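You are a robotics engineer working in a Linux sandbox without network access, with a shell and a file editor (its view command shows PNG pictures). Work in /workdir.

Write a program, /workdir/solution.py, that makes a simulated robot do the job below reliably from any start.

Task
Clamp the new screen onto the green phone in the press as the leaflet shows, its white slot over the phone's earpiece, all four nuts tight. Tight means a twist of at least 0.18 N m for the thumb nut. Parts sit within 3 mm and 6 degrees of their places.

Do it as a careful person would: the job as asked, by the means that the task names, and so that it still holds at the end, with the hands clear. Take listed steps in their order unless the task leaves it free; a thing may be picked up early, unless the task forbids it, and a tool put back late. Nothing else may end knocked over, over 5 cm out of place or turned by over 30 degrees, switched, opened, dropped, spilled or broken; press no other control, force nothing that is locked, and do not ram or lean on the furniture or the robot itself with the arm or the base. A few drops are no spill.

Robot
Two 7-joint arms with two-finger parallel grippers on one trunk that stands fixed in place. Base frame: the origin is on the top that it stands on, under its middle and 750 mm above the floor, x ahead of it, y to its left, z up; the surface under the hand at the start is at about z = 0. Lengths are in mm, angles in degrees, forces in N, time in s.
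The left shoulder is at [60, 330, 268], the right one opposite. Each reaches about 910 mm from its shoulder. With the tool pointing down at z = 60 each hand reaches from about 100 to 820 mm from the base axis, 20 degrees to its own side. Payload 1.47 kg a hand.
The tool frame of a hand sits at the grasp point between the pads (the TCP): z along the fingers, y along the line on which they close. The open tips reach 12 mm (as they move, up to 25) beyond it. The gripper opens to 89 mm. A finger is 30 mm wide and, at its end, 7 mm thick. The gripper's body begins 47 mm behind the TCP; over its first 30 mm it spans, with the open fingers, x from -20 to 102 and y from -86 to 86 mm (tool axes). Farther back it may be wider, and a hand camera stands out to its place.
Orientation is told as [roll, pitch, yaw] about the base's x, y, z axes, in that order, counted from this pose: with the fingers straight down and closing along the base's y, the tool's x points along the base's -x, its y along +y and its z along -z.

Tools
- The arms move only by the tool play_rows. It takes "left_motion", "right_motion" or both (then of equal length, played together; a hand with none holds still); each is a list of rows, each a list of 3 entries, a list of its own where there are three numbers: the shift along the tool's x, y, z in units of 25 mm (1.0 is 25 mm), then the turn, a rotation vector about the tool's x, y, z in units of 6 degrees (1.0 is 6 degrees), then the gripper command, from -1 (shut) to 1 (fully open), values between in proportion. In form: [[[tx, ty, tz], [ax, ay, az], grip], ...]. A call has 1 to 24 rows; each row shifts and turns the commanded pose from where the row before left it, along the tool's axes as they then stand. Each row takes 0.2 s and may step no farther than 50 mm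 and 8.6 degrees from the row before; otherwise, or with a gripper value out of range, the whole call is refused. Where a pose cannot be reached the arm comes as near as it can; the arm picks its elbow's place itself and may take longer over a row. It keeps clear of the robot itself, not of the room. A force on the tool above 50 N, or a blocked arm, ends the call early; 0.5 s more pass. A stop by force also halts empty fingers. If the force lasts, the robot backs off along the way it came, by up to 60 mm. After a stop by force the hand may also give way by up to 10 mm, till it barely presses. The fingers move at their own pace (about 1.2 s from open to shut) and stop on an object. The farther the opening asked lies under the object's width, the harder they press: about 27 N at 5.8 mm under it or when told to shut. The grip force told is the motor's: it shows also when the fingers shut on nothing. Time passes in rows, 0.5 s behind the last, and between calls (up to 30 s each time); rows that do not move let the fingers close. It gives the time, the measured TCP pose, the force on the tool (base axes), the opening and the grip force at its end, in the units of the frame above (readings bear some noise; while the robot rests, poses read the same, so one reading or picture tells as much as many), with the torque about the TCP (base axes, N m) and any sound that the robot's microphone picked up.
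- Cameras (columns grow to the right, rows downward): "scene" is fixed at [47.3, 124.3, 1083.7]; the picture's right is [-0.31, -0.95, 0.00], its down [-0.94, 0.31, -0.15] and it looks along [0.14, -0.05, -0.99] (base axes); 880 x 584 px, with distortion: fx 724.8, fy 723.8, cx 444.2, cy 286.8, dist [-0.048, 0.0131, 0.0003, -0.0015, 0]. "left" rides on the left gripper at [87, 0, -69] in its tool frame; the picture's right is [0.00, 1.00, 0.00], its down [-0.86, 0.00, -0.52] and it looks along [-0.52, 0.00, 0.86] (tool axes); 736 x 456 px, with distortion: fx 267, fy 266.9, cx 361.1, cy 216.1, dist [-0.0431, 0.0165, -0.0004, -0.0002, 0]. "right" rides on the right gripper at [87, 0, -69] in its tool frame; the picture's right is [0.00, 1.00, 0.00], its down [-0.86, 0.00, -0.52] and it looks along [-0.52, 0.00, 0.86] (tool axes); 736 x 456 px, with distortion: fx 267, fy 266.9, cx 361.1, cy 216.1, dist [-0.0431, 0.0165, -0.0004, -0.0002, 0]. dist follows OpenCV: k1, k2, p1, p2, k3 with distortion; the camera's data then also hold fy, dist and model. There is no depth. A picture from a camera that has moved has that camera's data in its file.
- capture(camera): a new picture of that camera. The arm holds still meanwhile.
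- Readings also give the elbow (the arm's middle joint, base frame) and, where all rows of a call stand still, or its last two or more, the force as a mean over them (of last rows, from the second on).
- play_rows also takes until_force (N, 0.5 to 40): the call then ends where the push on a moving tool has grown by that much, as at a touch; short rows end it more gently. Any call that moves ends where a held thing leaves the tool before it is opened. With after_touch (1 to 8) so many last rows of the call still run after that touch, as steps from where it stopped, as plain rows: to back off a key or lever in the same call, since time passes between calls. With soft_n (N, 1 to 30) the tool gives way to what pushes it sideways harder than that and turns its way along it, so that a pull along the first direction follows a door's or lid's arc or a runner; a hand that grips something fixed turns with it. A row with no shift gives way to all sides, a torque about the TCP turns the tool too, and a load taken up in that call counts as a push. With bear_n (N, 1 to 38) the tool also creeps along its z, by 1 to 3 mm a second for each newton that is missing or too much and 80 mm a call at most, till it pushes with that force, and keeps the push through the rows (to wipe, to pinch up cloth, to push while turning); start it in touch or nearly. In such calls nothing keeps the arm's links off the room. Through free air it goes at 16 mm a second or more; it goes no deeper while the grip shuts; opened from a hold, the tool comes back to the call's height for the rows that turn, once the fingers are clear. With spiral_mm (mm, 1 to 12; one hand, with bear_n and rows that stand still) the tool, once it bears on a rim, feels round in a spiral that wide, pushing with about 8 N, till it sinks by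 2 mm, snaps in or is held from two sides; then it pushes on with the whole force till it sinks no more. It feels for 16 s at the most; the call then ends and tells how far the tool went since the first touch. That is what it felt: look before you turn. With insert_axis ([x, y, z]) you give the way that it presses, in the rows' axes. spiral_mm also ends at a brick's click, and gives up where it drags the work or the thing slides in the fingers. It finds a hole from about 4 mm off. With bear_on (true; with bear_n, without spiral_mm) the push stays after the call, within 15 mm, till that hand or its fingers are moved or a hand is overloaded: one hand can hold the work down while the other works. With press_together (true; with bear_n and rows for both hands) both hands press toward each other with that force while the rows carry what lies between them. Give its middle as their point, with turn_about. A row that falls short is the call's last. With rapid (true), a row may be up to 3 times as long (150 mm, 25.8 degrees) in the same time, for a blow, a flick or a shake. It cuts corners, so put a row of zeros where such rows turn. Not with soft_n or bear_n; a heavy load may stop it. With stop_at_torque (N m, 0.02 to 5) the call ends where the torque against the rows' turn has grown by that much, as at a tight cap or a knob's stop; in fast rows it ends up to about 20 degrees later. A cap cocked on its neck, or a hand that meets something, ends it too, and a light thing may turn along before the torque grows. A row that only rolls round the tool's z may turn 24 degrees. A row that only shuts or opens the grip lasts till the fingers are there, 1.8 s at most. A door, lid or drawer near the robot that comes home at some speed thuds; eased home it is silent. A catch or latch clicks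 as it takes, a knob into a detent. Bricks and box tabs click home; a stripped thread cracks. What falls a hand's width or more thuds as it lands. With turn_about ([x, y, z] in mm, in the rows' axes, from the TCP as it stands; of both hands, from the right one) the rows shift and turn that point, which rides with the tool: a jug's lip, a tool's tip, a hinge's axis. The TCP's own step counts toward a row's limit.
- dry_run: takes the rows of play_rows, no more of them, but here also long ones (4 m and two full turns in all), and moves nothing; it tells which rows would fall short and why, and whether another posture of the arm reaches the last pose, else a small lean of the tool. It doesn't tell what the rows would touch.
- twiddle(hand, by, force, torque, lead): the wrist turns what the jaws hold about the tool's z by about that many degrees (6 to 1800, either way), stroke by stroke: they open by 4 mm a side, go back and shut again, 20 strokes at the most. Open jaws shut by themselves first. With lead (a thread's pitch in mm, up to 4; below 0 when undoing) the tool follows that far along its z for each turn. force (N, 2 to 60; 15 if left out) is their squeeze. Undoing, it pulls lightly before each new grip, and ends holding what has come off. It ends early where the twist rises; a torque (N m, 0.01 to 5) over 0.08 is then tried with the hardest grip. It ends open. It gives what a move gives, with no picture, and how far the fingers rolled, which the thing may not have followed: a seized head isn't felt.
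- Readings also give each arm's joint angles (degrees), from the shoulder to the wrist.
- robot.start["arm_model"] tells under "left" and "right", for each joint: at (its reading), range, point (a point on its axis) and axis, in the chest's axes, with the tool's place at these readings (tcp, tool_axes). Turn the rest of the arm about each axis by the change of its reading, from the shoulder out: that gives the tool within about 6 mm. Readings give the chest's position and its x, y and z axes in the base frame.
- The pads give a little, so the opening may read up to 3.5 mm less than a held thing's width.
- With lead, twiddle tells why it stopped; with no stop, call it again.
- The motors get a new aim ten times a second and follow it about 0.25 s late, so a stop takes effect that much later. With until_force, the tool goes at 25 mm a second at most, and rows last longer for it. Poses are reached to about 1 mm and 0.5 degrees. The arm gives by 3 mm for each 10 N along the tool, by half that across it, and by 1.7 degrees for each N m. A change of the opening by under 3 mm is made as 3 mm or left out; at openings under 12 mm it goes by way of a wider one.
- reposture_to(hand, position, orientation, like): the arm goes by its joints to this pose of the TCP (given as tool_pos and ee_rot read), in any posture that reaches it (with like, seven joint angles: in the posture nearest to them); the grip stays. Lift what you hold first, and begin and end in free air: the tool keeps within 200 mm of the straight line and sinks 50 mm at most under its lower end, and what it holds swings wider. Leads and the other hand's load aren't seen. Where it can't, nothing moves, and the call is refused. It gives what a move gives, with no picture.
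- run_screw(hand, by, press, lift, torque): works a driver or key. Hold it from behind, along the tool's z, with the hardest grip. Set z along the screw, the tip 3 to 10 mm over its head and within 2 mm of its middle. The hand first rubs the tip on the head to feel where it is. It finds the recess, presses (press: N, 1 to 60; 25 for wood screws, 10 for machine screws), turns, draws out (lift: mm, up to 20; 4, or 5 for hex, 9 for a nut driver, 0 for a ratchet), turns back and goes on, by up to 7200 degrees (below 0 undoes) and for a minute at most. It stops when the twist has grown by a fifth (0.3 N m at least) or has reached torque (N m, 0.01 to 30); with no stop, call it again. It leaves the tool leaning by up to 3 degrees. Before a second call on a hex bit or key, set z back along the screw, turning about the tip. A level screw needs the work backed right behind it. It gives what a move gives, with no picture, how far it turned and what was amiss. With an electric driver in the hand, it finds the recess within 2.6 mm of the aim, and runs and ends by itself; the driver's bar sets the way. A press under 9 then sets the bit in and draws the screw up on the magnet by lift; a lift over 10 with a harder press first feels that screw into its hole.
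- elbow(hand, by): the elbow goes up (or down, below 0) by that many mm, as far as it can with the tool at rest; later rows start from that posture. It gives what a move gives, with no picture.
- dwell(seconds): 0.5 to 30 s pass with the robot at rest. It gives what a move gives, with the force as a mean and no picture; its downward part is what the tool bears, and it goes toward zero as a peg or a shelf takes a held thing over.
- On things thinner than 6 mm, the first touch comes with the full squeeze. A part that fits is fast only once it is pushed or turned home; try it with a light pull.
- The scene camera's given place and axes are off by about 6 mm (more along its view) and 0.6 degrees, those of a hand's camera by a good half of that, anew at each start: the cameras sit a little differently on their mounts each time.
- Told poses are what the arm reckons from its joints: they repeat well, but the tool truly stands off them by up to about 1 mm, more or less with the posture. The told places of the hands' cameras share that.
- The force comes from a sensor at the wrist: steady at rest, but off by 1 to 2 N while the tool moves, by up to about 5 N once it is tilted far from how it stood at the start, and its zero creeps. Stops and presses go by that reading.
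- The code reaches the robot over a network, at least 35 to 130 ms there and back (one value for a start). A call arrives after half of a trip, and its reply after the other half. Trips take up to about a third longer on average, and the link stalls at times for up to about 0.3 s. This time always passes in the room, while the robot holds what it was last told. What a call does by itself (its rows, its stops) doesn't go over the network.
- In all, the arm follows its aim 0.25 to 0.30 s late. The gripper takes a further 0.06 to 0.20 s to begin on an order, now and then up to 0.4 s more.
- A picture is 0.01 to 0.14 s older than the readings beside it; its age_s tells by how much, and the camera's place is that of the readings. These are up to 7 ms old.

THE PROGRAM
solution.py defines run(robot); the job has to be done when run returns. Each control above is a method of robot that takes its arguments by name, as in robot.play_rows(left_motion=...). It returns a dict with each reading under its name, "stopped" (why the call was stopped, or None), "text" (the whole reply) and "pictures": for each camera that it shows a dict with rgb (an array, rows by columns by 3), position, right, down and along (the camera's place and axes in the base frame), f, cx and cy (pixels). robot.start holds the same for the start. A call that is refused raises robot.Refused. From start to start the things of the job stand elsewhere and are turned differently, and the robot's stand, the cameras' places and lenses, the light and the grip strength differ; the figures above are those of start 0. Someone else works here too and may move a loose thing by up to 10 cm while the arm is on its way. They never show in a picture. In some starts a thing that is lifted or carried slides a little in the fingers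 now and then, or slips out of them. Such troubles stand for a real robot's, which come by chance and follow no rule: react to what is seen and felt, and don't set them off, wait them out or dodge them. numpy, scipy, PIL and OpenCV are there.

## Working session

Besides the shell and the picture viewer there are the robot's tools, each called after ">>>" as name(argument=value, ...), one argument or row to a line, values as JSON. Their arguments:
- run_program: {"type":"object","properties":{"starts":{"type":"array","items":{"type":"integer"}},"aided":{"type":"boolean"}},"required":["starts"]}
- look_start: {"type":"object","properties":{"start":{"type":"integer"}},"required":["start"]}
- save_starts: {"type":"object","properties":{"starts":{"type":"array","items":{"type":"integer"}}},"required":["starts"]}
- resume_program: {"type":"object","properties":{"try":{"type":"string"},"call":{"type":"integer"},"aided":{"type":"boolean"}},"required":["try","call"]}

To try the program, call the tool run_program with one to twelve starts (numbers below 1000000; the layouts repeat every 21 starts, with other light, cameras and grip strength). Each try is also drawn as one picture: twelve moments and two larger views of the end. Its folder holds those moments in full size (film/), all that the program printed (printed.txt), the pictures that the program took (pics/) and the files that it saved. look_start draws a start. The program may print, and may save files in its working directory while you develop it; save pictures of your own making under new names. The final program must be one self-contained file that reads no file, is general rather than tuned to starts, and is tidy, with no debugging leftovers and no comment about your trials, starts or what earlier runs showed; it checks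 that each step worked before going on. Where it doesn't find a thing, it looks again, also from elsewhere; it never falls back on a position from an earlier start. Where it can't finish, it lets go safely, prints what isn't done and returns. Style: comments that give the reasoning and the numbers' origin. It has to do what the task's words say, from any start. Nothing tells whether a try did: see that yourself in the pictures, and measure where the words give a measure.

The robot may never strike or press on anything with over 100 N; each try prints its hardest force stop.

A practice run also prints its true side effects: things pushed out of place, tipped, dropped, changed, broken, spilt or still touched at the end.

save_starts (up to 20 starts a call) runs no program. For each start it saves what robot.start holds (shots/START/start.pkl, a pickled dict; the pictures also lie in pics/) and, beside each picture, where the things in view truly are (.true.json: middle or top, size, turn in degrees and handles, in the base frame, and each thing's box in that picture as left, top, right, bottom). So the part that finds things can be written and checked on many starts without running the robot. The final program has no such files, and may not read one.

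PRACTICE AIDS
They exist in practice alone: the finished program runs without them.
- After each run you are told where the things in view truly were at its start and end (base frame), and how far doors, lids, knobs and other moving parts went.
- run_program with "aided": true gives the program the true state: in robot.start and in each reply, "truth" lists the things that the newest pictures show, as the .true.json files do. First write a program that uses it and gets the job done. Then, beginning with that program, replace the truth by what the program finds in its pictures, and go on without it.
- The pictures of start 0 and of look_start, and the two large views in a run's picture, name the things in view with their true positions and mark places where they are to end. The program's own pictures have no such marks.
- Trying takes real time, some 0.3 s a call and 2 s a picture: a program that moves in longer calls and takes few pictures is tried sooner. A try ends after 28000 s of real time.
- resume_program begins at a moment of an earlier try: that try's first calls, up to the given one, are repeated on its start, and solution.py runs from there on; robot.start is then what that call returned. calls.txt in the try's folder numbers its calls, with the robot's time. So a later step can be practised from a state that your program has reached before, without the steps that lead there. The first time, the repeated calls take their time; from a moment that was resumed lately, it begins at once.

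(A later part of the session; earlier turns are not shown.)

```bash
cd /workdir; cat src/g_*.py
```

```text
# --------------------------------------------------------------------------------------
# Plans: which hand takes a part, by which grasp, and along which way it is carried.
# --------------------------------------------------------------------------------------

WIDTH = {'stop': 32, 'pad': 62, 'phone': 64, 'screen': 61, 'plate': 62, 'bar': 24, 'washer': 20, 'nut': 28}
FLAT = ('pad', 'phone', 'screen', 'plate', 'bar')
# How high the fingertips are over a part's underside. The screen and the washers are so thin that
# the tips reach past them, beside the stand and the rail.
TIPS = {'stop': 4.0, 'pad': 1.5, 'phone': 1.5, 'screen': -2.7, 'plate': 2.0, 'bar': 2.5, 'washer': -1.5, 'nut': 4.0}
# The fingers close on the middle of a part's sides, or of a nut's rim.
GRIP_HEIGHT = {**{kind: height / 2 for kind, height in HEIGHT.items()}, 'nut': 11.0}
# A carried part stays this high: over every loose thing (19 mm), and over the studs at the press.
CARRY, OVER_STUDS = 28.0, STUD_TOP + 9
# The height at which a part that comes down first meets the press: a peg, the stops or the studs.
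ENTRY = {'stop': PEG_TOP, **dict.fromkeys(('pad', 'phone', 'screen', 'plate'), BASE_TOP + HEIGHT['stop']),
         **dict.fromkeys(('bar', 'washer', 'nut'), STUD_TOP)}
# The studs are M8, and a nut that is set on one stands this far over its seat.
PITCH, THREAD = 1.25, 8.5


class Part:
    def __init__(self, kind, pose):
        self.kind, self.pose = kind, pose
        # `fast` is for the screen that has been rubbed into its rim, and for a nut that has proved tight.
        self.seat, self.relays, self.fast = None, 0, False
        # Whether it has proved to lie so that it can't be grasped.
        self.stubborn = False

    @property
    def thing(self):
        return SHAPES[self.kind], self.pose


Grasp = collections.namedtuple('Grasp', 'tool width cost plain')
Pick = collections.namedtuple('Pick', 'cost key grasp opening posture')
Plan = collections.namedtuple('Plan', 'cost key arm part grasp opening posture goal seat')


def drop_gap(kind):
    """Tips that reach past a thin part stop short of what it is laid on, and it falls the rest."""
    return {'screen': 5.0, 'washer': 2.0}.get(kind, 0.0)


def tipped(pose):
    """Whether a part lies on its side or its head; from under 40 degrees a nut falls back on its foot."""
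    return pose[2, 2] < np.cos(np.radians(40))


def on_support(kind, pose):
    return kind in LEVELS and abs(pose[2, 3] - LEVELS[kind][0]) < 0.01 and lean_of(pose) < 0.1


def propped(kind, pose):
    """Whether a part has fallen on something, or leans on it."""
    return not on_support(kind, pose) and (lean_of(pose) > 2 or lowest_point(kind, pose) > 1)


def lowest_tip(tips, width):
    """The height of the fingers' lowest corner, `tips` being the pose of the point between their ends."""
    return apply(tips, at_height(oblong(30, width + 15), 0))[:, 2].min()


def pinches(kind, pose, rail_yaw):
    """Where the fingers can close on a part, as (x, y, bearing, width, cost, the leans allowed) in its own frame."""
    # A leaning pad holds a thin part by one corner only.
    most = 60 if HEIGHT[kind] > 10 else 30 if HEIGHT[kind] > 5 else 0
    leans = range(-most, most + 1, 15)
    if kind == 'stop':
        # In line with an arm, from its end to the socket's outer face; across the corners; and across an
        # arm's end, where the fingers have to keep off the other arm: set back, or leaning in from outside.
        return [(-3.5, -8, 90, 32, 0, leans), (-8, -3.5, 0, 32, 0, leans),
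                (-4, -4, 45, 33.9, 1, leans), (-11.5, -11.5, 135, 35.4, 1.5, leans),
                (-3.5, -27, 0, 9, 2.5, (0,)), (-27, -3.5, 90, 9, 2.5, (0,)),
                (-3.5, -19, 0, 9, 1, (45, 60)), (-19, -3.5, 90, 9, 1, (-45, -60))]
    if kind == 'screen' and not on_support(kind, pose):
        # The pads end 1.5 mm short of the tips. On a flat top only a corner of them gets down to the
        # screen's edge, as the tips are rounded there; and a corner holds it only at its middle.
        return [(0, 0, 90, WIDTH[kind], -1, (30, -30)), (0, 0, 90, WIDTH[kind], 1, (15, -15, 45, -45)),
                *((x, 0, 90, WIDTH[kind], 5 * (lean_of(pose) < 3), (0,)) for x in (0, 25, -25))]
    if kind not in ('washer', 'nut'):
        return [(x, 0, 90, WIDTH[kind], abs(x) / 12, leans) for x in (0, 10, -10, 25, -25, 42, -42, 56, -56)]
    level = np.degrees(np.arctan2(pose[2, 1], pose[2, 0])) + 90
    if lean_of(pose) > 40:
        bearings = [level]
    elif on_support(kind, pose):
        bearings = [rail_yaw - yaw_of(pose) + 90]
    else:
        bearings = np.arange(0, 180, 30) + level * (lean_of(pose) > 4)
    return [(0, 0, bearing, WIDTH[kind], 0, leans) for bearing in bearings]


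def finger_places(kind, width, lean, room):
    """Where the tips can be, as (aside, depth, cost), from a point on the part that is `room` over the floor."""
    if not lean:
        # Taken by its upper half or with the fingers set aside, a part needs less room, but may slide less before it falls.
        deep = GRIP_HEIGHT[kind] - TIPS[kind]
        return ([(0, deep, 0)] + [(0, GRIP_HEIGHT[kind] - HEIGHT[kind] / 2, 1.5)] * int(HEIGHT[kind] > 6)
                + [(aside, deep, 2) for aside in (10, -10) if kind in ('stop', 'nut', 'washer') and width > 10])
    # Leaning about the closing axis keeps the pads flat on the part, but lowers one corner of the tips. That
    # corner goes under the point, so that the point is well within the pads; or, to save room, it stays behind.
    sine, cosine = np.sin(np.radians(abs(lean))), np.cos(np.radians(lean))
    depth = min(5, room / (sine + cosine))
    return ([(np.sign(lean) * max(15 - (room - depth * cosine) / sine, 0), depth, abs(lean) / 12)] * (width > 10)
            + [(0, 0, abs(lean) / 12 + 1)] * (kind == 'stop'))


def grasps(kind, pose, rail_yaw):
    """The tool's poses in the part's frame. Only plain ones, square to a level part, are sure enough
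    for the press; the others are for getting a part out of a tight place or back on its feet."""
    floor = max(lowest_point(kind, pose), 0) + (TIPS[kind] if on_support(kind, pose) else np.clip(TIPS[kind], 0.7, 1.5))
    found = []
    for (x, y, bearing, width, cost, leans), way in itertools.product(pinches(kind, pose, rail_yaw), (1, -1)):
        closing = way * (pose @ turn(z=bearing))[:3, 0]
        down = -pose[:3, 2] * np.sign(pose[2, 2]) if lean_of(pose) < 40 else unit(closing * closing[2] - (0, 0, 1))
        pinch = frame(apply(pose, (x, y, GRIP_HEIGHT[kind])), np.c_[np.cross(closing, down), closing, down])
        for lean in way * np.array(leans) if abs(closing[2]) < 0.65 and (len(leans) > 2 or not tipped(pose)) else ():
            for aside, depth, extra in finger_places(kind, width, lean, pinch[2, 3] - floor):
                tips = pinch @ turn(y=lean) @ shift(aside, 0, depth)
                tips = raised(tips, max(floor - lowest_tip(tips, width), 0))
                # Raised clear of the table, the pads must still cover a third of the part's sides.
                if (inverse(tips) @ pinch)[2, 3] < HEIGHT[kind] / 6:
                    square = lean == aside == 0 or kind == 'screen'
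                    plain = square and abs(x) < 28 and bearing % 90 * (kind == 'stop') == 0 and pose[2, 2] > 0.998
                    found.append(Grasp(inverse(pose) @ tips @ shift(z=-tip_reach(width)), width, cost + extra, plain))
    return found


def pick_options(arm, part, room, rail_yaw, plain):
    """The grasps that the arm can make, the easiest first."""
    open_grasps = {k: grasp for k, grasp in enumerate(grasps(part.kind, part.pose, rail_yaw)) if grasp.plain or not plain}
    fitting = []
    # The fingers come in with 6 mm of play on each side, or with less where neighbours are close.
    for (play, cost), width in itertools.product(((6, 0), (3, 1.5), (2, 4)), {grasp.width for grasp in open_grasps.values()}):
        keys = [k for k, grasp in open_grasps.items() if grasp.width == width]
        tools = np.reshape([part.pose @ open_grasps[k].tool for k in keys], (-1, 4, 4))
        for k in itertools.compress(keys, room.fits(tools, width, play, tight=play < 3)):
            grasp = open_grasps.pop(k)
            fitting.append((grasp.cost + cost, k, grasp, width + 2 * play))
    if not fitting:
        return []
    postures, strains = arm.approaches(np.array([part.pose @ grasp.tool for _, _, grasp, _ in fitting]))
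    spot = tuple((place_of(part.pose) // 20).tolist())
    return sorted((Pick(cost + strain, (arm.side, spot, k, plain), grasp, opening, posture)
                   for (cost, k, grasp, opening), posture, strain in zip(fitting, postures, strains) if strain < np.inf),
                  key=lambda pick: pick.cost)


def pair_up(arm, part, picks, goals_for, room, seated):
    """Plans that join each pick with those of its goals, each a (seat, part's pose, cost), that the same hand can reach."""
    pairs = [(pick, goal) for pick in picks for goal in goals_for(pick.grasp)]
    tools = np.array([raised(pose, drop_gap(part.kind) * seated) @ pick.grasp.tool for pick, (_, pose, _) in pairs])
    widths, free = np.array([pick.grasp.width for pick, _ in pairs]), np.zeros(len(pairs), bool)
    for width in set(widths):
        free[widths == width] = room.fits(tools[widths == width], width, 5, tight=seated)
    fitting = np.flatnonzero(free)
    if not len(fitting):
        return []
    # Many pairs end in the same pose of the tool.
    _, first, same = np.unique(tools[fitting].reshape(-1, 16).round(2), axis=0, return_index=True, return_inverse=True)
    postures, strains = arm.approaches(tools[fitting][first])
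    return [Plan(pick.cost + cost + strains[k] + norm(place_of(pose) - place_of(part.pose)) / 500
                 + abs(postures[k, 6] - pick.posture[6]) / 300 + 0.5 * arm.parked,
                 pick.key, arm, part, pick.grasp, pick.opening, pick.posture, pose, seat)
            for (pick, (seat, pose, cost)), k in zip((pairs[i] for i in fitting), same.ravel()) if strains[k] < np.inf]


def find_way(plan, room):
    """The tool's poses from a plan's grasp to straight over its goal; or None.

    The way is as low as the room allows, and over bare wood where it can be, so that a part that falls does no harm.
    """
    arm, width, start, end = plan.arm, plan.grasp.width, plan.part.pose @ plan.grasp.tool, plan.goal @ plan.grasp.tool
    load, shares = apply(inverse(plan.grasp.tool), underside(plan.part.kind)), np.linspace(0, 1, 49)
    last_height = CARRY if plan.seat is None else ENTRY[plan.part.kind] + 9
    # A hand that has ducked under something first backs out.
    backing = np.array([backed(start, by) for by in np.linspace(0, HOVER, 11)])
    backing = backing[:1 + np.argmax(room.clearance(backing, width, load, closely=True) > -20)]
    start = backing[-1]
    yaw = yaw_of(end @ inverse(start))
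    rest = untwist(inverse(turn(z=yaw) @ start) @ end) * (0, 0, 0, 1, 1, 1)
    line = place_of(end) - place_of(start)
    aside = unit(np.cross((0, 0, 1), line))
    ways = []
    # The hand turns the short or the long way round, at any stage of a straight or a bowed way.
    for total, (early, late), bow in itertools.product((yaw, yaw - np.copysign(360, yaw)),
                                                       ((0, 1), (0.4, 1), (0, 0.6), (0.35, 0.65)),
                                                       (0, 35, -35, 70, -70, 110, -110, 170, -170, 260, -260)):
        turned = ramp(shares, early, late)
        poses = np.tile(np.eye(4), (len(shares), 1, 1))
        poses[:, :3, :3] = (Rotation.from_rotvec(np.outer(turned, (0, 0, total)), degrees=True).as_matrix() @ start[:3, :3]
                            @ Rotation.from_rotvec(np.outer(turned, rest[3:]), degrees=True).as_matrix())
        poses[:, :3, 3] = place_of(start) + np.outer(shares, line) + np.outer(4 * bow * shares * (1 - shares), aside)
        lowest = (poses[:, 2, :3] @ load.T).min(1) + poses[:, 2, 3]
        run = np.r_[0, norm(np.diff(poses[:, :2, 3], axis=0)).cumsum()]
        # Where the part starts from, it may be closer to things than it is allowed to come on its way.
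        need = 8 - room.clearance(poses, width, load)
        need[run < 12] = 8 - room.clearance(poses[run < 12], width, load, closely=True)
        heights = poses[:, 2, 3] + np.maximum(need, CARRY - lowest)
        heights[-1] = max(heights[-1], poses[-1, 2, 3] + last_height - lowest[-1])
        heights = (ndimage.maximum_filter1d(heights, 3) - abs(run[:, None] - run)).max(1)
        lowest, poses[:, 2, 3] = lowest + heights - poses[:, 2, 3], heights
        if lowest.max() < 190:
            over_things = (heights_at(room.wide, placed(load, poses)) > 0).mean(1)[1:] @ np.diff(run)
            ways.append((run[-1] / 300 + over_things / 25 + abs(total) / 180 + (late - early < 1) / 10
                         + lowest.mean() / 15 + lowest.max() / 60, poses))
    if not ways:
        return None
    costs, ways = map(np.array, zip(*sorted(ways, key=lambda way: way[0])))
    # Follow each way with the joints, from the grasp to the part's goal.
    joints, worst = np.tile(plan.posture, (len(ways), 1)), np.zeros(len(ways))
    for poses in [*np.swapaxes(ways, 0, 1)[::2], np.tile(end, (len(ways), 1, 1))]:
        joints, reached = arm.links.solve(poses, joints, 4)
        worst = np.maximum(worst, np.where(reached, arm.links.strain(joints, arm.strangers), np.inf))
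    best = (costs + worst).argmin()
    if worst[best] == np.inf:
        return None
    kept = [*backing[1:], ways[best, 0]]
    for pose, following in zip(ways[best, 1:], ways[best, 2:]):
        distance, angle = apart(kept[-1], following)
        if distance > 28 or angle > 7.5:
            kept.append(pose)
    return kept + [ways[best, -1]]


def layings(part, grasp, as_it_is):
    """The attitudes, each with a cost, in which to let go of a part on the table.

    The hand turns a tipped part about the closing axis, by a quarter turn at most: from its head to its
    side, or from its side to its foot. It needn't go quite all the way, as the part falls the rest.
    """
    up, own_z = part.pose[2, :3], np.array((0, 0, 1))
    side = np.cross(own_z, grasp.tool[:3, 1])
    if not tipped(part.pose):
        ups = [(own_z, 0)]
    elif as_it_is:
        ups = [(up, 0)]
    elif up[2] < -0.7:
        ups = [(way * side - np.tan(np.radians(short)) * own_z, short / 12) for way in (1, -1) for short in (0, 14)]
    else:
        ups = [(own_z + np.tan(np.radians(short)) * np.sign(up @ side) * side, short / 12) for short in (0, 14, 28)]
    for up, cost in ups:
        pose = lying(part.kind, up)
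        # Where a fingertip touches first, the part drops the rest.
        drop = max(0.7 - lowest_tip(pose @ grasp.tool @ shift(z=tip_reach(grasp.width)), grasp.width), 0)
        if drop < 5 and lean_of(pose @ grasp.tool) < 63 and (pose @ grasp.tool)[2, 2] < 0:
            yield raised(pose, drop), cost + drop / 4 * tipped(part.pose)


def slides(kind, pose, room):
    """The shifts that take a flat part to bare wood with room for the fingers: first those that go
    downhill and cross least. None runs it further into anything."""
    points, level = underside(kind) * (1, 1, 0), upright(*place_of(pose)[:2], yaw_of(pose))
    roomy = np.r_[points, points * (1, 1 + 20 / WIDTH[kind], 0)]
    found = []
    for way in unit(disc(1)):
        poses = np.array([shift(*by * way) @ level for by in range(0, 170, 5)])
        under = heights_at(room.near, placed(points, poses)).mean(1)
        taller = (heights_at(room.wide, placed(points, poses)) > apply(pose, points)[:, 2].max() + 2).mean(1)
        clear = [k for k in np.flatnonzero(room.headroom(room.wide, roomy, poses) >= 0) if k >= 6]
        if clear and under[:clear[0]].max() < under[0] + 1 and taller[:clear[0]].max() < taller[0] + 0.04:
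            found.append((under[:clear[0]].sum() + clear[0] - 40 * way @ pose[:2, 2], 5 * clear[0] * way))
    return [shift(*by) for _, by in sorted(found, key=lambda entry: entry[0])]


def free_spots(kind, heights, start, end, shoulders):
    """Places on bare wood with room for a part and the fingers, those with the least detour first.

    They keep 280 mm from the shoulders: nearer to its own foot, an arm has to contort itself.
    """
    free = ((ndimage.distance_transform_edt(heights <= 0) * CELL > WIDTH[kind] / 2 + 22)
            & (ndimage.distance_transform_edt(heights <= STUD_TOP) * CELL > 100))
    spots = CELLS[free][:, :2]
    spots = spots[np.all([norm(spots - shoulder[:2]) > 280 for shoulder in shoulders], 0)]
    spots = spots[np.argsort(norm(spots - start[:2, 3]) + norm(spots - end[:2, 3]))]
    while len(spots):
        yield spots[0]
        spots = spots[norm(spots - spots[0]) > 45]
```

```bash
cd /workdir; cat src/h_*.py src/i_*.py
```

```text
# --------------------------------------------------------------------------------------
# The bench: what is where, as the hands' cameras show it.
# --------------------------------------------------------------------------------------

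KIT = {'press': 1, 'stop': 4, 'pad': 1, 'phone': 1, 'screen': 1, 'plate': 1, 'bar': 2, 'washer': 4, 'nut': 4}
ROUND = range(0, 360, 30)
# The leaflet's steps in their order. Each seat is (x, y, z, the yaws that are right) on the press;
# each z is the one before plus that part's height, the screen lying sunk in the phone's rim.
SEATS = {
    'stop': [(*peg, BASE_TOP, (90 * k,)) for k, peg in enumerate(PEGS)],
    'pad': [(0, 0, BASE_TOP, (0, 180))],
    'phone': [(0, 0, 20.0, (0, 180))],
    'screen': [(0, 0, 26.0, (0, 180))],
    'plate': [(0, 0, 28.0, (0, 180))],
    'bar': [(x, 0, 38.0, (90, 270)) for x in (40, -40)],
    'washer': [(*stud, 50.0, ROUND) for stud in STUDS],
    'nut': [(*stud, 54.0, ROUND) for stud in STUDS],
}
# Where the cameras look straight down from for a survey, as (x, y, the tool's yaw), 420 mm up.
# Together they show all that the arms reach, most of it from three sides or more.
SURVEY = {'right': ((330, -20, -90), (380, -330, -90), (300, -170, 180), (370, -170, 0)),
          'left': ((330, 20, 90), (380, 330, 90), (300, 560, 180), (330, 200, 180), (370, 500, 0))}
# In a close view a mm is two or three pixels; the search for edges narrows through these.
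CLOSE = (6, 4, 3, 2, 1.5, 1.5)


def overhead(x, y, yaw, z):
    """The tool's pose that has its camera look straight down from that place."""
    return upright(x, y, yaw, z) @ DOWN @ turn(y=31) @ shift(*-place_of(CAMERA))


class Bench:
    def __init__(self, robot):
        readings = dict(robot.start)
        self.arms = [Arm(robot, side, readings) for side in ('right', 'left')]
        for arm, other in zip(self.arms, self.arms[::-1]):
            # From the other arm's shoulder and elbow, which bulge, the robot keeps some 35 mm more.
            arm.strangers = np.r_[POLE, np.c_[other.links.balls(other.rest_posture)[0], RADII + 35 * (np.arange(len(RADII)) > 2)]]
        feet = [(FOOT, shift(*column)) for column in COLUMNS]
        self.fixed = self.own_body = stamp(np.zeros(CELLS.shape[:2], np.float32), [(MAST, np.eye(4)), *feet])
        self.parts, self.lost, self.press = [], [], None
        self.supports, self.rail_yaw, self.surveys = {}, 0.0, 0

    def heights(self, *without):
        return stamp(self.fixed, [*self.supports.values(), *self.others(*without)])

    def room(self, *without):
        return Room(self.heights(*without))

    def others(self, *parts):
        return [part.thing for part in self.parts if part not in parts]

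    def seated(self, kind):
        return [part for part in self.parts if part.kind == kind and part.seat is not None]

    def loose(self, kind):
        return [part for part in self.parts if part.kind == kind and part.seat is None]

    def goals(self, kind):
        """The free seats of a kind, as (seat, pose) for every pose in which a part is right there."""
        if kind == 'screen':
            # It goes into the phone's rim; the slot and the earpiece are both at their part's +x end.
            return [(0, raised(phone.pose, SEATS['screen'][0][2] - SEATS['phone'][0][2])) for phone in self.seated('phone')]
        taken = [part.seat for part in self.seated(kind)]
        return [(seat, self.press.pose @ upright(x, y, yaw, z)) for seat, (x, y, z, yaws) in enumerate(SEATS[kind])
                for yaw in yaws if seat not in taken]

    def use(self, arm):
        """Gets the other arm out of this one's way."""
        for other in self.arms:
            if other is not arm:
                other.park(self.room())

    def seat_of(self, kind, pose):
        """The free seat that a part at this pose sits in, by the task's 3 mm and 6 degrees; or None."""
        for seat, goal in self.goals(kind):
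            x, y, z, *tilt, yaw = untwist(inverse(goal) @ pose)
            if (np.hypot(x, y) < 3 and -2.5 < z < 2.5 + THREAD * (kind == 'nut') and norm(tilt) < 4
                    and abs(yaw) < (16 if kind in ('washer', 'nut') else 6)):
                return seat
        return None

    def survey_views(self):
        """Views of the whole table; each survey takes them from somewhat other places than the one before."""
        room, views, offset = self.room(), [], 40 * (self.surveys % 3)
        self.surveys += 1
        for arm in sorted(self.arms, key=lambda arm: arm.parked):
            self.use(arm)
            arm.set_opening(OPEN)
            goals = [overhead(x + offset / 2, y - offset * arm.outward, yaw, 420) for x, y, yaw in SURVEY[arm.side]]
            for goal, posture in zip(goals, arm.links.postures(goals, arm.strangers)[0]):
                with contextlib.suppress(OutOfReach):
                    arm.travel(goal, posture, room)
                    views.append(arm.look())
        return views

    def look_around(self, point, arms=None, height=150):
        """Views of a place from three sides, by the arm that gets nearest to being straight over it."""
        room, offers = self.room(), []
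        shifts = lattice((-60, 0, 60, 120), (-120, -60, 0, 60, 120), (0, 70, 190))
        for arm in arms or self.arms:
            stations = []
            for side in (0, 120, 240):
                tools = np.array([upright(point[0] + x, point[1] + y, side + yaw, height + z) @ DOWN
                                  for x, y, z in shifts for yaw in (-30, 30)])
                # A view may be taken from farther off, so it needn't come as near to the other arm as a grasp may.
                postures, strains = arm.links.postures(tools, arm.strangers + (0, 0, 0, 25))
                costs = np.where(room.clearance(tools, OPEN) > 30, 2 * strains, np.inf)
                costs += norm(tools[:, :3, 3] - (*point[:2], height)) / 25
                stations.append((costs.min(), tools[costs.argmin()], postures[costs.argmin()]))
            offers.append((sum(min(cost, 100) for cost, _, _ in stations) + 2 * arm.parked, arm, stations))
        _, arm, stations = min(offers, key=lambda offer: offer[0])
        self.use(arm)
        arm.set_opening(OPEN)
        views = []
        for cost, tool, posture in sorted(stations, key=lambda station: station[2][6]):
            with contextlib.suppress(OutOfReach):
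                if cost < np.inf:
                    arm.travel(tool, posture, room)
                    views.append(arm.look())
        return views

    def first_survey(self):
        """Finds the kit and calibrates the cameras on it."""
        for arm in self.arms:
            arm.attempt(at_least(arm.aim, TALL + 75))
        views, mounts = [], [arm.mount for arm in self.arms]
        for _ in range(2):
            views += self.survey_views()
            for mount in mounts:
                learn_wood(mount, [view for view in views if view.mount is mount])
            # The large parts show even through uncalibrated cameras, and calibrate them for the small ones.
            large = choose(candidates(('press', 'pad', 'phone', 'screen', 'plate', 'bar'), views), KIT)
            calibrate(mounts, views, large, (8, 6, 4, 3, 2, 1.5))
            found = calibrate(mounts, views, choose(candidates(KIT, views), KIT), (3, 2, 1.5))
            note('FOUND', len(found))
            if len(found) == sum(KIT.values()):
                break
        self.parts = [Part(kind, pose) for kind, pose in found]
        if not self.loose('press'):
            raise Setback('the press base is nowhere to be seen')
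        self.press = self.loose('press')[0]
        self.map_table(views)
        # From far off, a camera's place can't well be told from its tilt; close views of the press settle that.
        for arm in sorted(self.arms, key=lambda arm: arm.parked):
            views += self.look_around(place_of(self.press.pose), [arm], 115)
        for part, (_, pose) in zip(self.parts, calibrate(mounts, views, found, (8, 6, 4, 3, 2, 1.5))):
            part.pose = pose

    def map_table(self, views=()):
        """Maps all that stands on the table besides the kit."""
        # The stand and the rail are wood themselves; they are known by what lies on them, and remembered.
        for screen in (part for part in self.loose('screen') if on_support('screen', part.pose)):
            self.supports.setdefault('stand', (STAND, raised(screen.pose, -screen.pose[2, 3])))
        washers = np.array([place_of(part.pose) for part in self.loose('washer') if on_support('washer', part.pose)])
        if len(washers) > 1 and 'rail' not in self.supports:
            along = np.linalg.svd(washers - washers.mean(0))[2][0]
            self.rail_yaw = np.degrees(np.arctan2(along[1], along[0]))
            self.supports['rail'] = RAIL, upright(*washers.mean(0)[:2], self.rail_yaw)
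        if views:
            self.fixed = np.where(self.own_body > 0, self.own_body, open_ends(lean_leaflets(carve(views, self.others()))))

    def lose(self, part):
        """Notes that a part is somewhere near its pose, and has to be searched for."""
        self.parts.remove(part)
        self.lost.append(part)

    def sightings(self, kind, views, box, count):
        """Where the views show a part of that kind besides the known ones, as (grade, pose), best first."""
        name, others = COLOUR[kind], self.others()
        alike = [part.thing for part in self.parts if COLOUR[part.kind] == name]
        # It lies on the table or on something known, but not on a peg or a stud.
        tops = stamp(np.zeros_like(self.fixed), others)
        ground = sample(ndimage.grey_opening(tops, 7), cells_of(grid(box, CELL))[..., ::-1], smooth=cv2.INTER_NEAREST)
        top = top_view(views, [name], box, CELL, ground + HEIGHT[kind] / 2, alike)[name]
        found = []
        for _, x, y, _ in spots(top, 1 - top, box, CELL, SIZES[name], count):
            near = norm(CELLS[..., :2] - (x, y)) < WIDTH[kind] / 2
            if near.any() and self.fixed[near].min() < STUD_TOP:
                levels = np.percentile(tops[near], (10, 50, 90), method='nearest').round(1)
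                levels = {*levels, *(level for level in LEVELS.get(kind, ()) if level > levels[0])}
                found.append(fit_fallen(kind, [upright(x, y, 0, level) for level in sorted(levels)], views, others, alike))
        for _, goal in {seat: (seat, goal) for seat, goal in self.goals(kind)}.values():
            for lift in (0, 4, 8) if kind in ('washer', 'nut') else (0,):
                pose, edges = fit_facing(kind, raised(goal, lift), best_views(views, goal), others, (1, 1, 2, 0, 0, 2))
                found.append((0.9 * edges * credit(kind, pose, best_views(views, goal), others), pose))
        note('sightings', *(np.r_[grade, place_of(pose), lean_of(pose) * np.sign(pose[2, 2])] for grade, pose in sorted(found, key=lambda entry: -entry[0])[:3]))
        return sorted(found, key=lambda entry: -entry[0])

    def look_for(self, part, point):
        """Whether a lost part is found round that point. Of a part that is there, 0.6 to 0.9 of the
        edges show in their places; of one that isn't, up to 0.3 by chance."""
        for _ in range(2):
            box = np.repeat(point[:2], 2) + (-170, 170, -170, 170)
            views = self.look_around(point)
            grade, pose = next(iter(self.sightings(part.kind, views, box, 5) if views else ()), (0, None))
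            if not 0.25 < grade < 0.65 or norm(place_of(pose)[:2] - point[:2]) < 50:
                break
            point = place_of(pose)
        if grade > 0.5:
            part.pose, part.seat, part.fast = pose, self.seat_of(part.kind, pose), False
            self.parts.append(part)
            note('REFOUND', part.kind, place_of(pose), np.degrees(np.arccos(pose[2, 2])), part.seat, grade, truth(self.arms[self.arms[0].parked], part.kind, place_of(pose)))
        return grade > 0.5

    def search(self, part):
        """Finds a part again: round where it was last, if that is known, and then all over the table."""
        if part.pose is not None and self.look_for(part, place_of(part.pose)):
            return self.map_table()
        views = self.survey_views()
        for _, pose in self.sightings(part.kind, views, TABLE, 10)[:3]:
            if self.look_for(part, place_of(pose)):
                return self.map_table(views)
        raise Setback(f'a {part.kind} is nowhere to be seen')

    def follow(self, part, view, whole=False):
        """Measures a part anew in a close view, and makes sure that it is still there. Which way round
        it lies can only be told while the view has the whole of it, clear of the fingers and their shade."""
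        spin = 0 if part.kind in ('nut', 'washer') and lean_of(part.pose) < 4 else 3
        pose, agree = fit_edges(part.kind, part.pose, [view], self.others(part), (2, 2, 0, 0, 0, spin), CLOSE)
        facing = heading(part.kind, pose, [view]) if whole else 0
        note('follow', untwist(inverse(part.pose) @ pose)[[0, 1, 5]], agree, facing)
        if agree < 0.45 or apart(pose, part.pose)[0] > 6 or facing < -1:
            raise Setback(f'the {part.kind} is not where it was')
        part.pose = pose

    def move_press(self, pose):
        motion = pose @ inverse(self.press.pose)
        for part in self.parts:
            if part is self.press or part.seat is not None:
                part.pose = motion @ part.pose

    def follow_press(self, view):
        """Measures the press anew, by its own edges and by those of the stops, which sit on it without play."""
        before = self.press.pose
        members = [(part, inverse(before) @ part.pose) for part in (self.press, *self.seated('stop'))]
        sights = [Sight(view, SHAPES[part.kind], part.pose, self.others(part)) for part, _ in members]
        pose = before @ twist(adjust(sights, lambda x: [(before @ twist(x) @ place, None) for _, place in members],
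                                     (2, 2, 0.7, 0, 0, 1.5), CLOSE))
        agree = np.average([agreement([sight], pose @ place) for sight, (_, place) in zip(sights, members)],
                           weights=[len(sight.points) + 1e-6 for sight in sights])
        note('press', untwist(inverse(before) @ pose)[[0, 1, 5]], pose[2, 3], agree)
        if agree < 0.25:
            raise PressMoved('the press is not where it was')
        # The press stands on the table: what it seems to be off that is an error of distance along the view.
        along = view.pose[:3, 2]
        self.move_press(frame(-pose[2, 3] * along / along[2]) @ pose)

    def find_press(self):
        """Finds the press again, with all that sits on it. Its two ends are alike."""
        before = self.press.pose
        box = np.repeat(place_of(before)[:2], 2) + (-250, 250, -250, 250)
        for grade, _, pose in candidates(('press',), self.look_around(place_of(before), height=220), box)[:1]:
            note('PRESS', grade, place_of(pose))
            self.move_press(min((pose, pose @ turn(z=180)), key=lambda pose: apart(pose, before)[1]))


class Planner:
    """Chooses the next part's trip: right to its seat, or by way of the table where no hand can make that."""

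    def __init__(self, bench):
        self.bench, self.failures = bench, collections.Counter()

    def handicap(self, key):
        """A plan that has failed comes last, and that arm's others at the same spot are suspect too."""
        return 10 * self.failures[key] + 1.5 * sum(count for other, count in self.failures.items() if other[:2] == key[:2])

    def direct_plans(self, part, pose=None):
        """The plans that take a part, from where it is or from `pose`, right to a seat."""
        bench, trial = self.bench, part if pose is None else Part(part.kind, pose)
        room, goals = bench.room(part), [(seat, pose, 0) for seat, pose in bench.goals(part.kind)]
        return [plan for arm in bench.arms for plan in pair_up(
            arm, trial, pick_options(arm, trial, room, bench.rail_yaw, plain=True), lambda grasp: goals, room, True)]

    def way_for(self, plan):
        return find_way(plan, self.bench.room(plan.part))

    def first_workable(self, plans, limit=np.inf, also=lambda plan: True):
        plans = sorted((plan._replace(cost=plan.cost + self.handicap(plan.key)) for plan in plans), key=lambda plan: plan.cost)
        return next((plan for plan in plans[:16] if plan.cost < limit and also(plan) and self.way_for(plan)), None)

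    def table_plans(self, part, picks, away_from=(), as_it_is=True):
        """For one free spot after the other, the plans that lay the part down there."""
        bench = self.bench
        heights = stamp(bench.heights(part), away_from)
        room, shoulders = Room(heights), [arm.links.shoulder for arm in bench.arms]
        for x, y in itertools.islice(free_spots(part.kind, heights, part.pose, bench.press.pose, shoulders), 16):
            def goals_for(grasp, x=x, y=y):
                goals = [(None, upright(x, y, yaw) @ pose, cost) for pose, cost in layings(part, grasp, as_it_is) for yaw in ROUND]
                poses = np.reshape([pose for _, pose, _ in goals], (-1, 4, 4))
                return itertools.compress(goals, room.headroom(room.wide, underside(part.kind), poses)
                                          >= room.headroom(0 * heights, underside(part.kind), poses) - 1)
            yield [plan for arm in picks for plan in pair_up(arm, part, picks[arm], goals_for, room, False)]

    def any_picks(self, part, room, limit=np.inf, as_it_is=True):
        """For each arm its few best grasps, plain or not, by which the part can be laid down."""
        picks = {}
        for arm in self.bench.arms:
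            offers = ((pick.cost + self.handicap(pick.key) + min((cost for _, cost in layings(part, pick.grasp, as_it_is)), default=np.inf), pick)
                      for pick in pick_options(arm, part, room, self.bench.rail_yaw, plain=False))
            picks[arm] = [pick for cost, pick in sorted(offers, key=lambda offer: offer[0]) if cost < limit][:8]
        return picks

    def relay_plan(self, part, limit, away_from=(), as_it_is=True):
        """A plan that lays a part down where a hand can take it on to its seat at less than that cost."""
        @functools.lru_cache(maxsize=None)
        def leads_on(x, y, yaw):
            return any(onward.cost < limit for onward in self.direct_plans(part, upright(x, y, yaw)))

        def useful(plan):
            return limit == np.inf or tipped(part.pose) or leads_on(*plan.goal[:2, 3].round(), round(yaw_of(plan.goal)))
        picks = self.any_picks(part, self.bench.room(part), limit + 1, as_it_is)
        found = (self.first_workable(plans, limit + 2, useful) for plans in self.table_plans(part, picks, away_from, as_it_is))
        return next(filter(None, found), None) if any(picks.values()) else None

    def clearing_plan(self, part):
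        """A plan that moves a neighbour without which a part could be grasped."""
        for other in self.bench.parts:
            # The screen and the washers are thin, and better left on their stand and their rail.
            if (other is not part and other.seat is None and other.kind not in ('press', 'screen', 'washer')
                    and apart(other.pose, part.pose)[0] < 160):
                if any(self.any_picks(part, self.bench.room(part, other), 7).values()):
                    plan = self.relay_plan(other, np.inf, [(Shape().solid(prism(disc(220), 0, 1)), part.pose)])
                    if plan:
                        return plan
        return None

    def easiest(self, parts):
        """The easiest way to get on with one of these parts. Costs under 4 are those of relaxed postures with room to spare."""
        direct = [plan for part in parts for plan in self.direct_plans(part)]
        for limit in (4, 7, 12):
            yield self.first_workable(direct, limit)
            for part in parts:
                # A tipped part is turned over; only where there is no room for that is it first moved as it lies.
                if tipped(part.pose):
                    yield self.relay_plan(part, limit + 3, as_it_is=False)
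                if part.relays < (1 if tipped(part.pose) else 2) and (limit > 4 or not tipped(part.pose)) or limit == 12:
                    yield self.relay_plan(part, limit - 0.5)
            for part in parts if limit == 7 and not direct else ():
                yield self.clearing_plan(part)
        yield self.first_workable(direct)
        for part in parts:
            yield self.relay_plan(part, np.inf, as_it_is=False)

    def choose(self, kind):
        """The next trip for that kind, or None. A part that has fallen on something comes first: it may be in the way."""
        parts = self.bench.loose(kind)
        astray = [part for part in parts if lowest_point(kind, part.pose) > 3 and not on_support(kind, part.pose)]
        return next(filter(None, itertools.chain(self.easiest(astray), self.easiest(parts))), None)
```

```bash
cd /workdir; cat src/j_*.py src/k_*.py
```

```text
# --------------------------------------------------------------------------------------
# One part's trip.
# --------------------------------------------------------------------------------------

class Errand:
    """Fetches a part by a plan and sets it down. `held` is the part's pose in the tool frame."""

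    def __init__(self, planner, plan):
        self.planner, self.bench, self.plan = planner, planner.bench, plan
        self.arm, self.part, self.kind, self.width = plan.arm, plan.part, plan.part.kind, plan.grasp.width
        self.held, self.way = inverse(plan.grasp.tool), None

    @property
    def in_hand(self):
        """The pads give, so a part reads up to 3.5 mm narrow; empty fingers go on to 8 mm under it."""
        return -4.5 < self.arm.opening - self.width < 2.5 and self.arm.asked < self.width

    @property
    def goal(self):
        """The plan's goal, as the press was last seen."""
        if self.plan.seat is None:
            return self.plan.goal
        return min((pose for seat, pose in self.bench.goals(self.kind) if seat == self.plan.seat),
                   key=lambda pose: apart(pose, self.plan.goal)[1])

    def tool_for(self, pose, lift=0.0):
        return raised(pose, lift) @ inverse(self.held)

    def height_left(self):
        return (self.arm.pose @ self.held)[2, 3] - self.goal[2, 3]

    def run(self):
        try:
            self.fetch()
            self.carry()
            self.set_down()
        except OutOfReach:
            raise
        except Setback:
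            self.abandon()
            self.bench.lose(self.part)
            raise

    def fetch(self):
        bench, arm, part = self.bench, self.arm, self.part
        bench.use(arm)
        arm.set_opening(self.plan.opening)
        arm.travel(backed(self.tool_for(part.pose), HOVER), self.plan.posture, bench.room())
        bench.follow(part, arm.look(), whole=True)
        self.way = self.planner.way_for(self.plan)
        if self.way is None or not arm.can_follow([self.tool_for(part.pose), *self.way, self.tool_for(self.goal)]):
            raise OutOfReach(f'the {arm.side} arm could not carry the {self.kind} that way')
        arm.move(backed(self.tool_for(part.pose), 24))
        bench.follow(part, arm.look())
        arm.move(self.tool_for(part.pose), step=4, until_force=6)
        if HEIGHT[self.kind] < 5 and not on_support(self.kind, part.pose) and lean_of(part.pose) < 3:
            self.pinch_up()
        else:
            arm.set_opening(self.width - 8)
        note('grip', arm.opening - self.width, arm.reading('wrist_force'))
        if not self.in_hand:
            raise Setback(f'the fingers did not get hold of the {self.kind}')
        if self.plan.seat is not None:
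            # Closing has pushed the part to the middle, so its place in the hand is measured now.
            view = arm.look()
            part.pose = frame(view.tool[:3, 1] * -(inverse(view.tool) @ part.pose @ self.plan.grasp.tool)[1, 3]) @ part.pose
            bench.follow(part, view)
            self.held = inverse(view.tool) @ part.pose

    def pinch_up(self):
        """The tool's height is known to a millimetre, which is too little for a thin part on a flat top.
        So the tips bear on the top while they close."""
        arm = self.arm
        arm.set_opening(self.width + 4)
        arm.press([arm.aim] * 8, 6)
        arm.asked = self.width - 8
        arm.press([arm.aim] * 5, 6)

    def check_grip(self):
        if not self.in_hand:
            raise Setback(f'the {self.kind} slipped out of the fingers')

    def look(self):
        """Measures the part in the fingers, and the press under it."""
        self.check_grip()
        view = self.arm.look()
        pose, agree = fit_edges(self.kind, view.tool @ self.held, [view], (), (2, 2, 1, 4, 4, 2), (9, *CLOSE))
        slide = untwist(inverse(view.tool @ self.held) @ pose)
        note('held', slide, agree)
        # One view tells a part's place to about a mm, its height to two, and its tilt to two degrees.
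        if agree < 0.25 or norm(slide[:2]) > 2.5 or abs(slide[2]) > 3 or norm(slide[3:5]) > 4:
            self.held = inverse(view.tool) @ pose
            raise Setback(f'the {self.kind} has slid in the fingers')
        if norm(slide[:2]) > 1.3:
            self.held = self.held @ shift(*slide[:2])
        self.part.pose = view.tool @ self.held
        self.bench.follow_press(view)

    def carry(self):
        self.arm.move(*self.way)
        self.check_grip()
        if self.plan.seat is not None:
            self.look()

    def lower(self, height, force, step):
        """Goes down to that height over the goal, or till something touches; tells how much height is left.

        A stop takes a quarter of a second to act, and adds 4 N for each mm of the rows' length.
        """
        self.arm.attempt(self.tool_for(self.goal, height), step=step, until_force=force)
        note('down', untwist(inverse(self.goal) @ self.arm.pose @ self.held)[:3], self.arm.reading('wrist_force'), bool(self.arm.readings['stopped']))
        self.check_grip()
        return self.height_left()

    def feel_round(self, force, width):
        self.arm.press([self.arm.aim] * 2, force, spiral_mm=width)
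        note('spiral', untwist(inverse(self.goal) @ self.arm.pose @ self.held)[:3], self.arm.readings['stopped'])

    def line_up(self):
        """Holds the part just over where it will meet the press; tells how high that is over its seat."""
        entry = ENTRY[self.kind] - SEATS[self.kind][0][2]
        self.arm.move(self.tool_for(self.goal, entry + 5), step=15)
        self.look()
        self.arm.move(self.tool_for(self.goal, entry + 1.5))
        return entry

    def drop_in(self):
        """The stops' chamfers lead a flat part in; once past them, it may drop the rest."""
        entry, gap = self.line_up(), drop_gap(self.kind)
        return any(self.lower(gap or -1.5, force, 3) < gap + 2.5 for force in (5, 10, 15)) or self.height_left() < entry - 4

    def slip_on(self):
        """The pegs and studs end in a narrow tip of 2 mm, and a part often lands on the step under it. Pushed
        hard there, it would tilt in the fingers and jam; so it comes down gently and feels round for the way."""
        entry, gap = self.line_up(), drop_gap(self.kind)
        past, home = entry - 6, gap + 4
        for force, width in ((3, 2), (4, 3), (6, 4), (0, 0)):
            if self.height_left() < past + 1 or self.lower(past, 2, 0.7) < past + 1:
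                self.lower(gap or -1.5, 5, 1.5)
            if self.height_left() < home:
                return True
            if force:
                self.feel_round(force + 2 * (self.kind != 'washer'), width)
        return False

    def screw_on(self):
        """Sets a nut on its stud and runs it down, but not home: one nut alone would tip its bar up."""
        for again in range(3):
            self.line_up()
            if self.lower(THREAD - 4, 2, 0.7) > THREAD + 0.7 or again:
                self.feel_round(3, 2)
            place = place_of(inverse(self.goal) @ self.arm.pose @ self.held)
            if norm(place[:2]) < 2.5 and place[2] > THREAD - 5 and catch_thread(self.arm, self.held) and self.in_hand:
                self.part.pose = raised(self.goal, THREAD - 1 - twiddle(self.arm, 1700, 0.06)[0] * PITCH / 360)
                return True
        return False

    def set_down(self):
        bench, arm, part, seat = self.bench, self.arm, self.part, self.plan.seat
        righted = tipped(part.pose) and seat is None
        if seat is None:
            self.lower(-1.5, 4, 3)
            part.pose, part.relays = raised(self.goal, -lowest_point(self.kind, self.goal)), part.relays + 1
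        elif not {'nut': self.screw_on, 'stop': self.slip_on, 'bar': self.slip_on, 'washer': self.slip_on}.get(self.kind, self.drop_in)():
            raise Setback(f'the {self.kind} does not go into its place')
        elif self.kind != 'nut':
            part.pose = self.goal
        self.withdraw()
        if righted:
            return bench.lose(part)
        view = arm.look()
        if seat is not None:
            bench.follow_press(view)
            pose, agree = fit_edges(self.kind, part.pose, [view], bench.others(part), (1.5, 1.5, 1.5, 2, 2, 2), CLOSE)
            note('placed', untwist(inverse(part.pose) @ pose), agree)
            if agree < 0.45 or bench.seat_of(self.kind, pose) != seat:
                raise Setback(f'the {self.kind} does not sit in its place')
        if seat is None or self.kind == 'phone':
            bench.follow(part, view, whole=True)
        part.seat = seat

    def withdraw(self):
        """Lets go and draws back; near the other arm, the robot may stop the hand short."""
        self.arm.set_opening(max(self.arm.asked, self.width + 10))
        self.arm.attempt(backed(self.arm.aim, HOVER))

    def abandon(self):
        """Lays a part that is still held on the table, lets go and gets the hand clear."""
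        planner, arm, part = self.planner, self.arm, self.part
        arm.aim = arm.pose
        if self.in_hand:
            height = OVER_STUDS if apart(arm.aim, self.bench.press.pose)[0] < 200 else CARRY
            free = arm.attempt(raised(arm.aim, max(height - (arm.aim @ self.held)[2, 3], 0)), step=3, until_force=12)
            part.pose = arm.aim @ self.held
            picks = {arm: [Pick(0, (), self.plan.grasp._replace(tool=inverse(self.held)), self.width, arm.joints)]}
            plan = next(filter(None, map(planner.first_workable, planner.table_plans(part, picks))), None) if free else None
            note('LAY DOWN', plan and place_of(plan.goal))
            if plan:
                arm.attempt(*planner.way_for(plan))
            if self.in_hand:
                arm.attempt(raised(arm.aim, -5 - lowest_point(self.kind, arm.aim @ self.held)), step=3, until_force=4)
        if arm.asked < self.width:
            part.pose = arm.pose @ self.held
        self.withdraw()


# --------------------------------------------------------------------------------------
# The screen, the nuts, and the job as a whole.
# --------------------------------------------------------------------------------------

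# The task asks for 0.18 N m. The nuts are turned to a good third more, and count as tight from a tenth more.
TORQUE, TIGHT = 0.25, 0.198


def hover_over(bench, tools, opening, onward=np.eye(4)):
    """Takes the handiest arm to 40 mm behind one of these tool poses, from which it can also make the
    onward motion; gives the arm and that pose."""
    offers = []
    for arm in bench.arms if len(tools) else ():
        postures, strains = arm.approaches(tools)
        moved, reached = arm.links.solve(onward @ tools, postures, 8)
        strains = np.maximum(strains, np.where(reached, arm.links.strain(moved, arm.strangers), np.inf))
        offers += [(strain + 2 * arm.parked + abs(posture[6] - arm.joints[6]) / 300, k, arm, posture)
                   for k, (posture, strain) in enumerate(zip(postures, strains)) if strain < np.inf]
    for _, k, arm, posture in sorted(offers, key=lambda offer: offer[0])[::2][:4]:
        with contextlib.suppress(OutOfReach):
            bench.use(arm)
            arm.set_opening(opening)
            arm.travel(backed(tools[k], 40), posture, bench.room())
            return arm, tools[k]
    raise OutOfReach('no hand gets there')


def slide_clear(bench, part):
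    """A flat part that leans on something, or lies close by it, offers the pads too little of its edges.
    The fingertips bear on its lower half and draw it onto bare wood."""
    room, part.stubborn = bench.room(part), False
    downhill = unit(part.pose[:2, 2]) * min(lean_of(part.pose), WIDTH[part.kind] / 5)
    top = apply(shift(*downhill) @ part.pose, (0, 0, HEIGHT[part.kind]))
    tools = np.array([upright(*top[:2], yaw_of(part.pose) + yaw, top[2]) @ DOWN @ shift(z=-tip_reach(30)) for yaw in (90, -90)])
    for slide in slides(part.kind, part.pose, room)[:6]:
        free = np.all([room.clearance(blend(np.eye(4), slide, share) @ tools, 30, closely=True) > -12 for share in (0, 0.5, 1)], 0)
        with contextlib.suppress(OutOfReach):
            arm, tool = hover_over(bench, tools[free], 30, slide)
            arm.attempt(raised(tool, -3), step=3, until_force=2)
            arm.press([arm.aim] * 4, 5)
            note('SLIDE', part.kind, place_of(slide), untwist(inverse(tool) @ arm.pose)[2], truth(arm, part.kind))
            arm.press([blend(arm.aim, slide @ arm.aim, share) for share in np.linspace(0, 1, 24)], 5)
            note('slid', place_of(arm.pose), arm.reading('wrist_force'), truth(arm, part.kind), truth(arm, 'screen'))
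            arm.attempt(backed(arm.aim, 40))
            part.pose = slide @ part.pose
            return bench.lose(part)
    raise Setback(f'the {part.kind} can be neither grasped nor slid clear')


def settle_screen(bench, screen):
    """The phone's rim leaves the screen half a millimetre a side, so it often lands with an edge on
    the rim. The fingertips bear lightly on it and rub it round in small circles till it has dropped in."""
    phone = bench.seated('phone')[0]
    glass = raised(phone.pose, HEIGHT['phone'])
    arm, on_glass = hover_over(bench, np.array([glass @ turn(z=yaw) @ DOWN @ shift(z=-tip_reach(30)) for yaw in (0, 180)]), 30)
    arm.move(raised(on_glass, 5))
    arm.press([arm.aim] * 6, 3)
    note('touch', untwist(inverse(on_glass) @ arm.pose)[2])
    for _ in range(2):
        arm.press([arm.aim @ shift(*at) for at in (*disc(6, sides=10), *disc(6, sides=10), (0, 0), (0, 0), (0, 0))], 3)
        note('rubbed', untwist(inverse(on_glass) @ arm.pose)[2])
    arm.attempt(backed(arm.aim, HOVER))
    view = arm.look()
    bench.follow_press(view)
    goal = raised(phone.pose, SEATS['screen'][0][2] - SEATS['phone'][0][2])
    pose, agree = fit_edges('screen', goal, [view], bench.others(screen, phone), (1.5, 1.5, 1, 1, 1, 2), CLOSE)
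    note('settled', untwist(inverse(goal) @ pose), agree, heading('screen', pose, [view]))
    if agree < 0.45 or apart(pose, goal)[0] > 3 or apart(pose, goal)[1] > 3 or heading('screen', pose, [view]) < -1:
        bench.lose(screen)
        raise Setback('the screen does not sit in the phone')
    screen.pose, screen.fast = goal, True


def catch_thread(arm, held):
    """Turns a nut that is held on its stud's end under a light push, and tells by a light pull whether it has caught."""
    nut, stroke = arm.aim @ held, 150
    back = max(stroke - arm.roll_left(), 0)
    angles = np.r_[np.linspace(0, back, int(back / 7.5) + 1), np.linspace(back, back - stroke, 21)]
    arm.press([nut @ turn(z=angle) @ inverse(held) for angle in angles], 2)
    seated = arm.aim
    caught = not arm.attempt(backed(seated, 5), step=0.7, until_force=6) and arm.readings['stopped']
    note('CATCH', back, bool(caught), (seated @ held)[2, 3], (arm.pose @ held)[2, 3], arm.reading('wrist_force'))
    return caught and arm.attempt(seated)


def twiddle(arm, most, torque):
    """Turns a nut down till its twist reaches the torque, or by `most` degrees; tells how far the fingers
    rolled and what twist stopped them."""
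    rolled, stopped = 0.0, None
    for _ in range(5):
        if not stopped and rolled < most - 30:
            stopped = arm.call('twiddle', hand=arm.side, by=min(most - rolled, 1800), lead=PITCH, torque=torque)
            rolled += arm.readings.pop('fingers rolled', 0)
            note('twiddle', rolled, arm.pose[2, 3] - tip_reach(28), stopped)
    arm.aim, arm.asked = arm.pose, arm.opening
    told = re.search(r'about ([\d.]+) N m', stopped or '')
    return rolled, float(told[1]) if told else torque * ('rose to the torque' in (stopped or ''))


def tighten(bench, nut):
    """Tightens a nut. It has proved tight once it takes the twist without turning to speak of, and
    only for as long as no other nut turns, which may ease it."""
    grips = np.array([upright(0, 0, yaw, TIPS['nut'] + 1.5) @ DOWN @ shift(z=-tip_reach(WIDTH['nut'])) for yaw in ROUND])
    tools = nut.pose @ grips
    arm, tool = hover_over(bench, tools[bench.room(nut).fits(tools, WIDTH['nut'], 6, tight=True)], WIDTH['nut'] + 12)
    grip, view, home = inverse(nut.pose) @ tool, arm.look(), SEATS['nut'][0][2]
    bench.follow_press(view)
    pose, agree = max((fit_edges('nut', raised(nut.pose, home + lift - nut.pose[2, 3]), [view], bench.others(nut), (1, 1, 2, 0, 0, 0), CLOSE)
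                       for lift in (0, 3, 6)), key=lambda fit: fit[1])
    note('NUT', nut.seat, untwist(inverse(nut.pose) @ pose)[:2], pose[2, 3], agree)
    aside = (place_of(pose) - place_of(nut.pose))[:2]
    if agree < 0.45 or norm(aside) > 5:
        bench.lose(nut)
        raise Setback('a nut is not on its stud')
    # Tightening drags the press about, and from this near the nut shows that more surely than the base does.
    if norm(aside) > 1.5:
        bench.move_press(shift(*aside) @ bench.press.pose)
    nut.pose = raised(nut.pose, max(pose[2, 3], home) - nut.pose[2, 3])
    arm.move(nut.pose @ grip, step=5, until_force=6)
    if nut.pose[2, 3] > home + THREAD - 2.5:
        arm.set_opening(WIDTH['nut'] - 8)
        catch_thread(arm, inverse(grip))
    rolled, twisted = twiddle(arm, 2700, TORQUE)
    arm.set_opening(WIDTH['nut'] + 12)
    arm.attempt(backed(arm.aim, 40))
    for other in bench.seated('nut') if rolled > 30 else ():
        other.fast = False
    if twisted < TIGHT or rolled < 30 and nut.pose[2, 3] > home + 4:
        raise Setback('a nut does not get tight on its washer')
    nut.fast = rolled <= 30


class Job:
    """Goes by what the bench shows, so that after any setback it simply takes the next step again."""

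    def __init__(self, robot):
        self.bench = Bench(robot)
        self.planner = Planner(self.bench)
        # The seats run round the press, so this order of the nuts is crosswise.
        self.crosswise = itertools.cycle((0, 2, 1, 3))

    def undone(self):
        """What is left to do, in the leaflet's order, as (kind, whether it still has to be put on)."""
        for kind in SEATS:
            seated = self.bench.seated(kind)
            yield from [(kind, True)] * (KIT[kind] - len(seated))
            yield from ((kind, False) for part in seated if kind in ('screen', 'nut') and not part.fast)

    def put_on(self, kind):
        if not self.bench.loose(kind):
            return self.bench.search(Part(kind, None))
        for part in self.bench.loose(kind):
            if part.stubborn and kind in FLAT:
                return slide_clear(self.bench, part)
        plan = self.planner.choose(kind)
        if plan is None:
            # It may also lie otherwise than it seemed to.
            part.stubborn = True
            self.bench.lose(part)
            raise Setback(f'no hand can take the {kind}')
        note('PLAN', plan.part.kind, plan.arm.side, place_of(plan.part.pose), plan.seat, plan.cost, lean_of(plan.part.pose @ plan.grasp.tool), lean_of(plan.goal @ plan.grasp.tool), plan.posture)
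        was_propped = propped(kind, plan.part.pose)
        try:
            return Errand(self.planner, plan).run()
        except Setback:
            self.planner.failures[plan.key] += 1
            plan.part.stubborn = was_propped and propped(kind, plan.part.pose)
            raise

    def step(self):
        bench = self.bench
        note('SNAP', snap(bench))
        if bench.press is None:
            bench.first_survey()
        elif bench.lost:
            bench.search(bench.lost.pop())
        else:
            kind, missing = next(self.undone())
            if missing:
                self.put_on(kind)
            elif kind == 'screen':
                settle_screen(bench, bench.seated('screen')[0])
            else:
                nuts = {nut.seat: nut for nut in bench.seated('nut')}
                tighten(bench, next(nuts[seat] for seat in self.crosswise if not nuts[seat].fast))

    def work(self):
        """Works till all is done, or till 30 steps in a row have brought it no nearer; tells the last trouble."""
        least, idle, trouble = np.inf, 0, None
        while any(self.undone()) and idle < 30:
            try:
                try:
                    self.step()
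                except PressMoved:
                    self.bench.find_press()
                    raise
            except Setback as setback:
                note('SETBACK', setback)
                trouble, idle = setback, idle + 1
            left = len(list(self.undone()))
            least, idle = min(left, least), 0 if left < least else idle + 1
        return trouble

    def clear_hands(self):
        for arm in sorted(self.bench.arms, key=lambda arm: arm.parked):
            if arm.reading('finger_force') > 5:
                arm.attempt(raised(arm.aim, -arm.aim[2, 3]), step=3, until_force=4)
                arm.set_opening(arm.opening + 10)
            with contextlib.suppress(OutOfReach):
                arm.park(self.bench.room())


def run(robot):
    job = Job(robot)
    try:
        trouble = job.work()
    except Exception as error:  # Whatever it is, the hands still have to let go and get clear.
        note('Error', trace())
        trouble = error
    job.clear_hands()
    left = collections.Counter(f'{kind} {"to put on" if missing else "to make fast"}' for kind, missing in job.undone())
    print(f'Not done ({trouble}): ' + ', '.join(f'{count} {what}' for what, count in left.items()) if left
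          else 'The screen is clamped on the phone, and all four nuts are tight.')
    note('DONE' if not left else 'GAVE UP')
```

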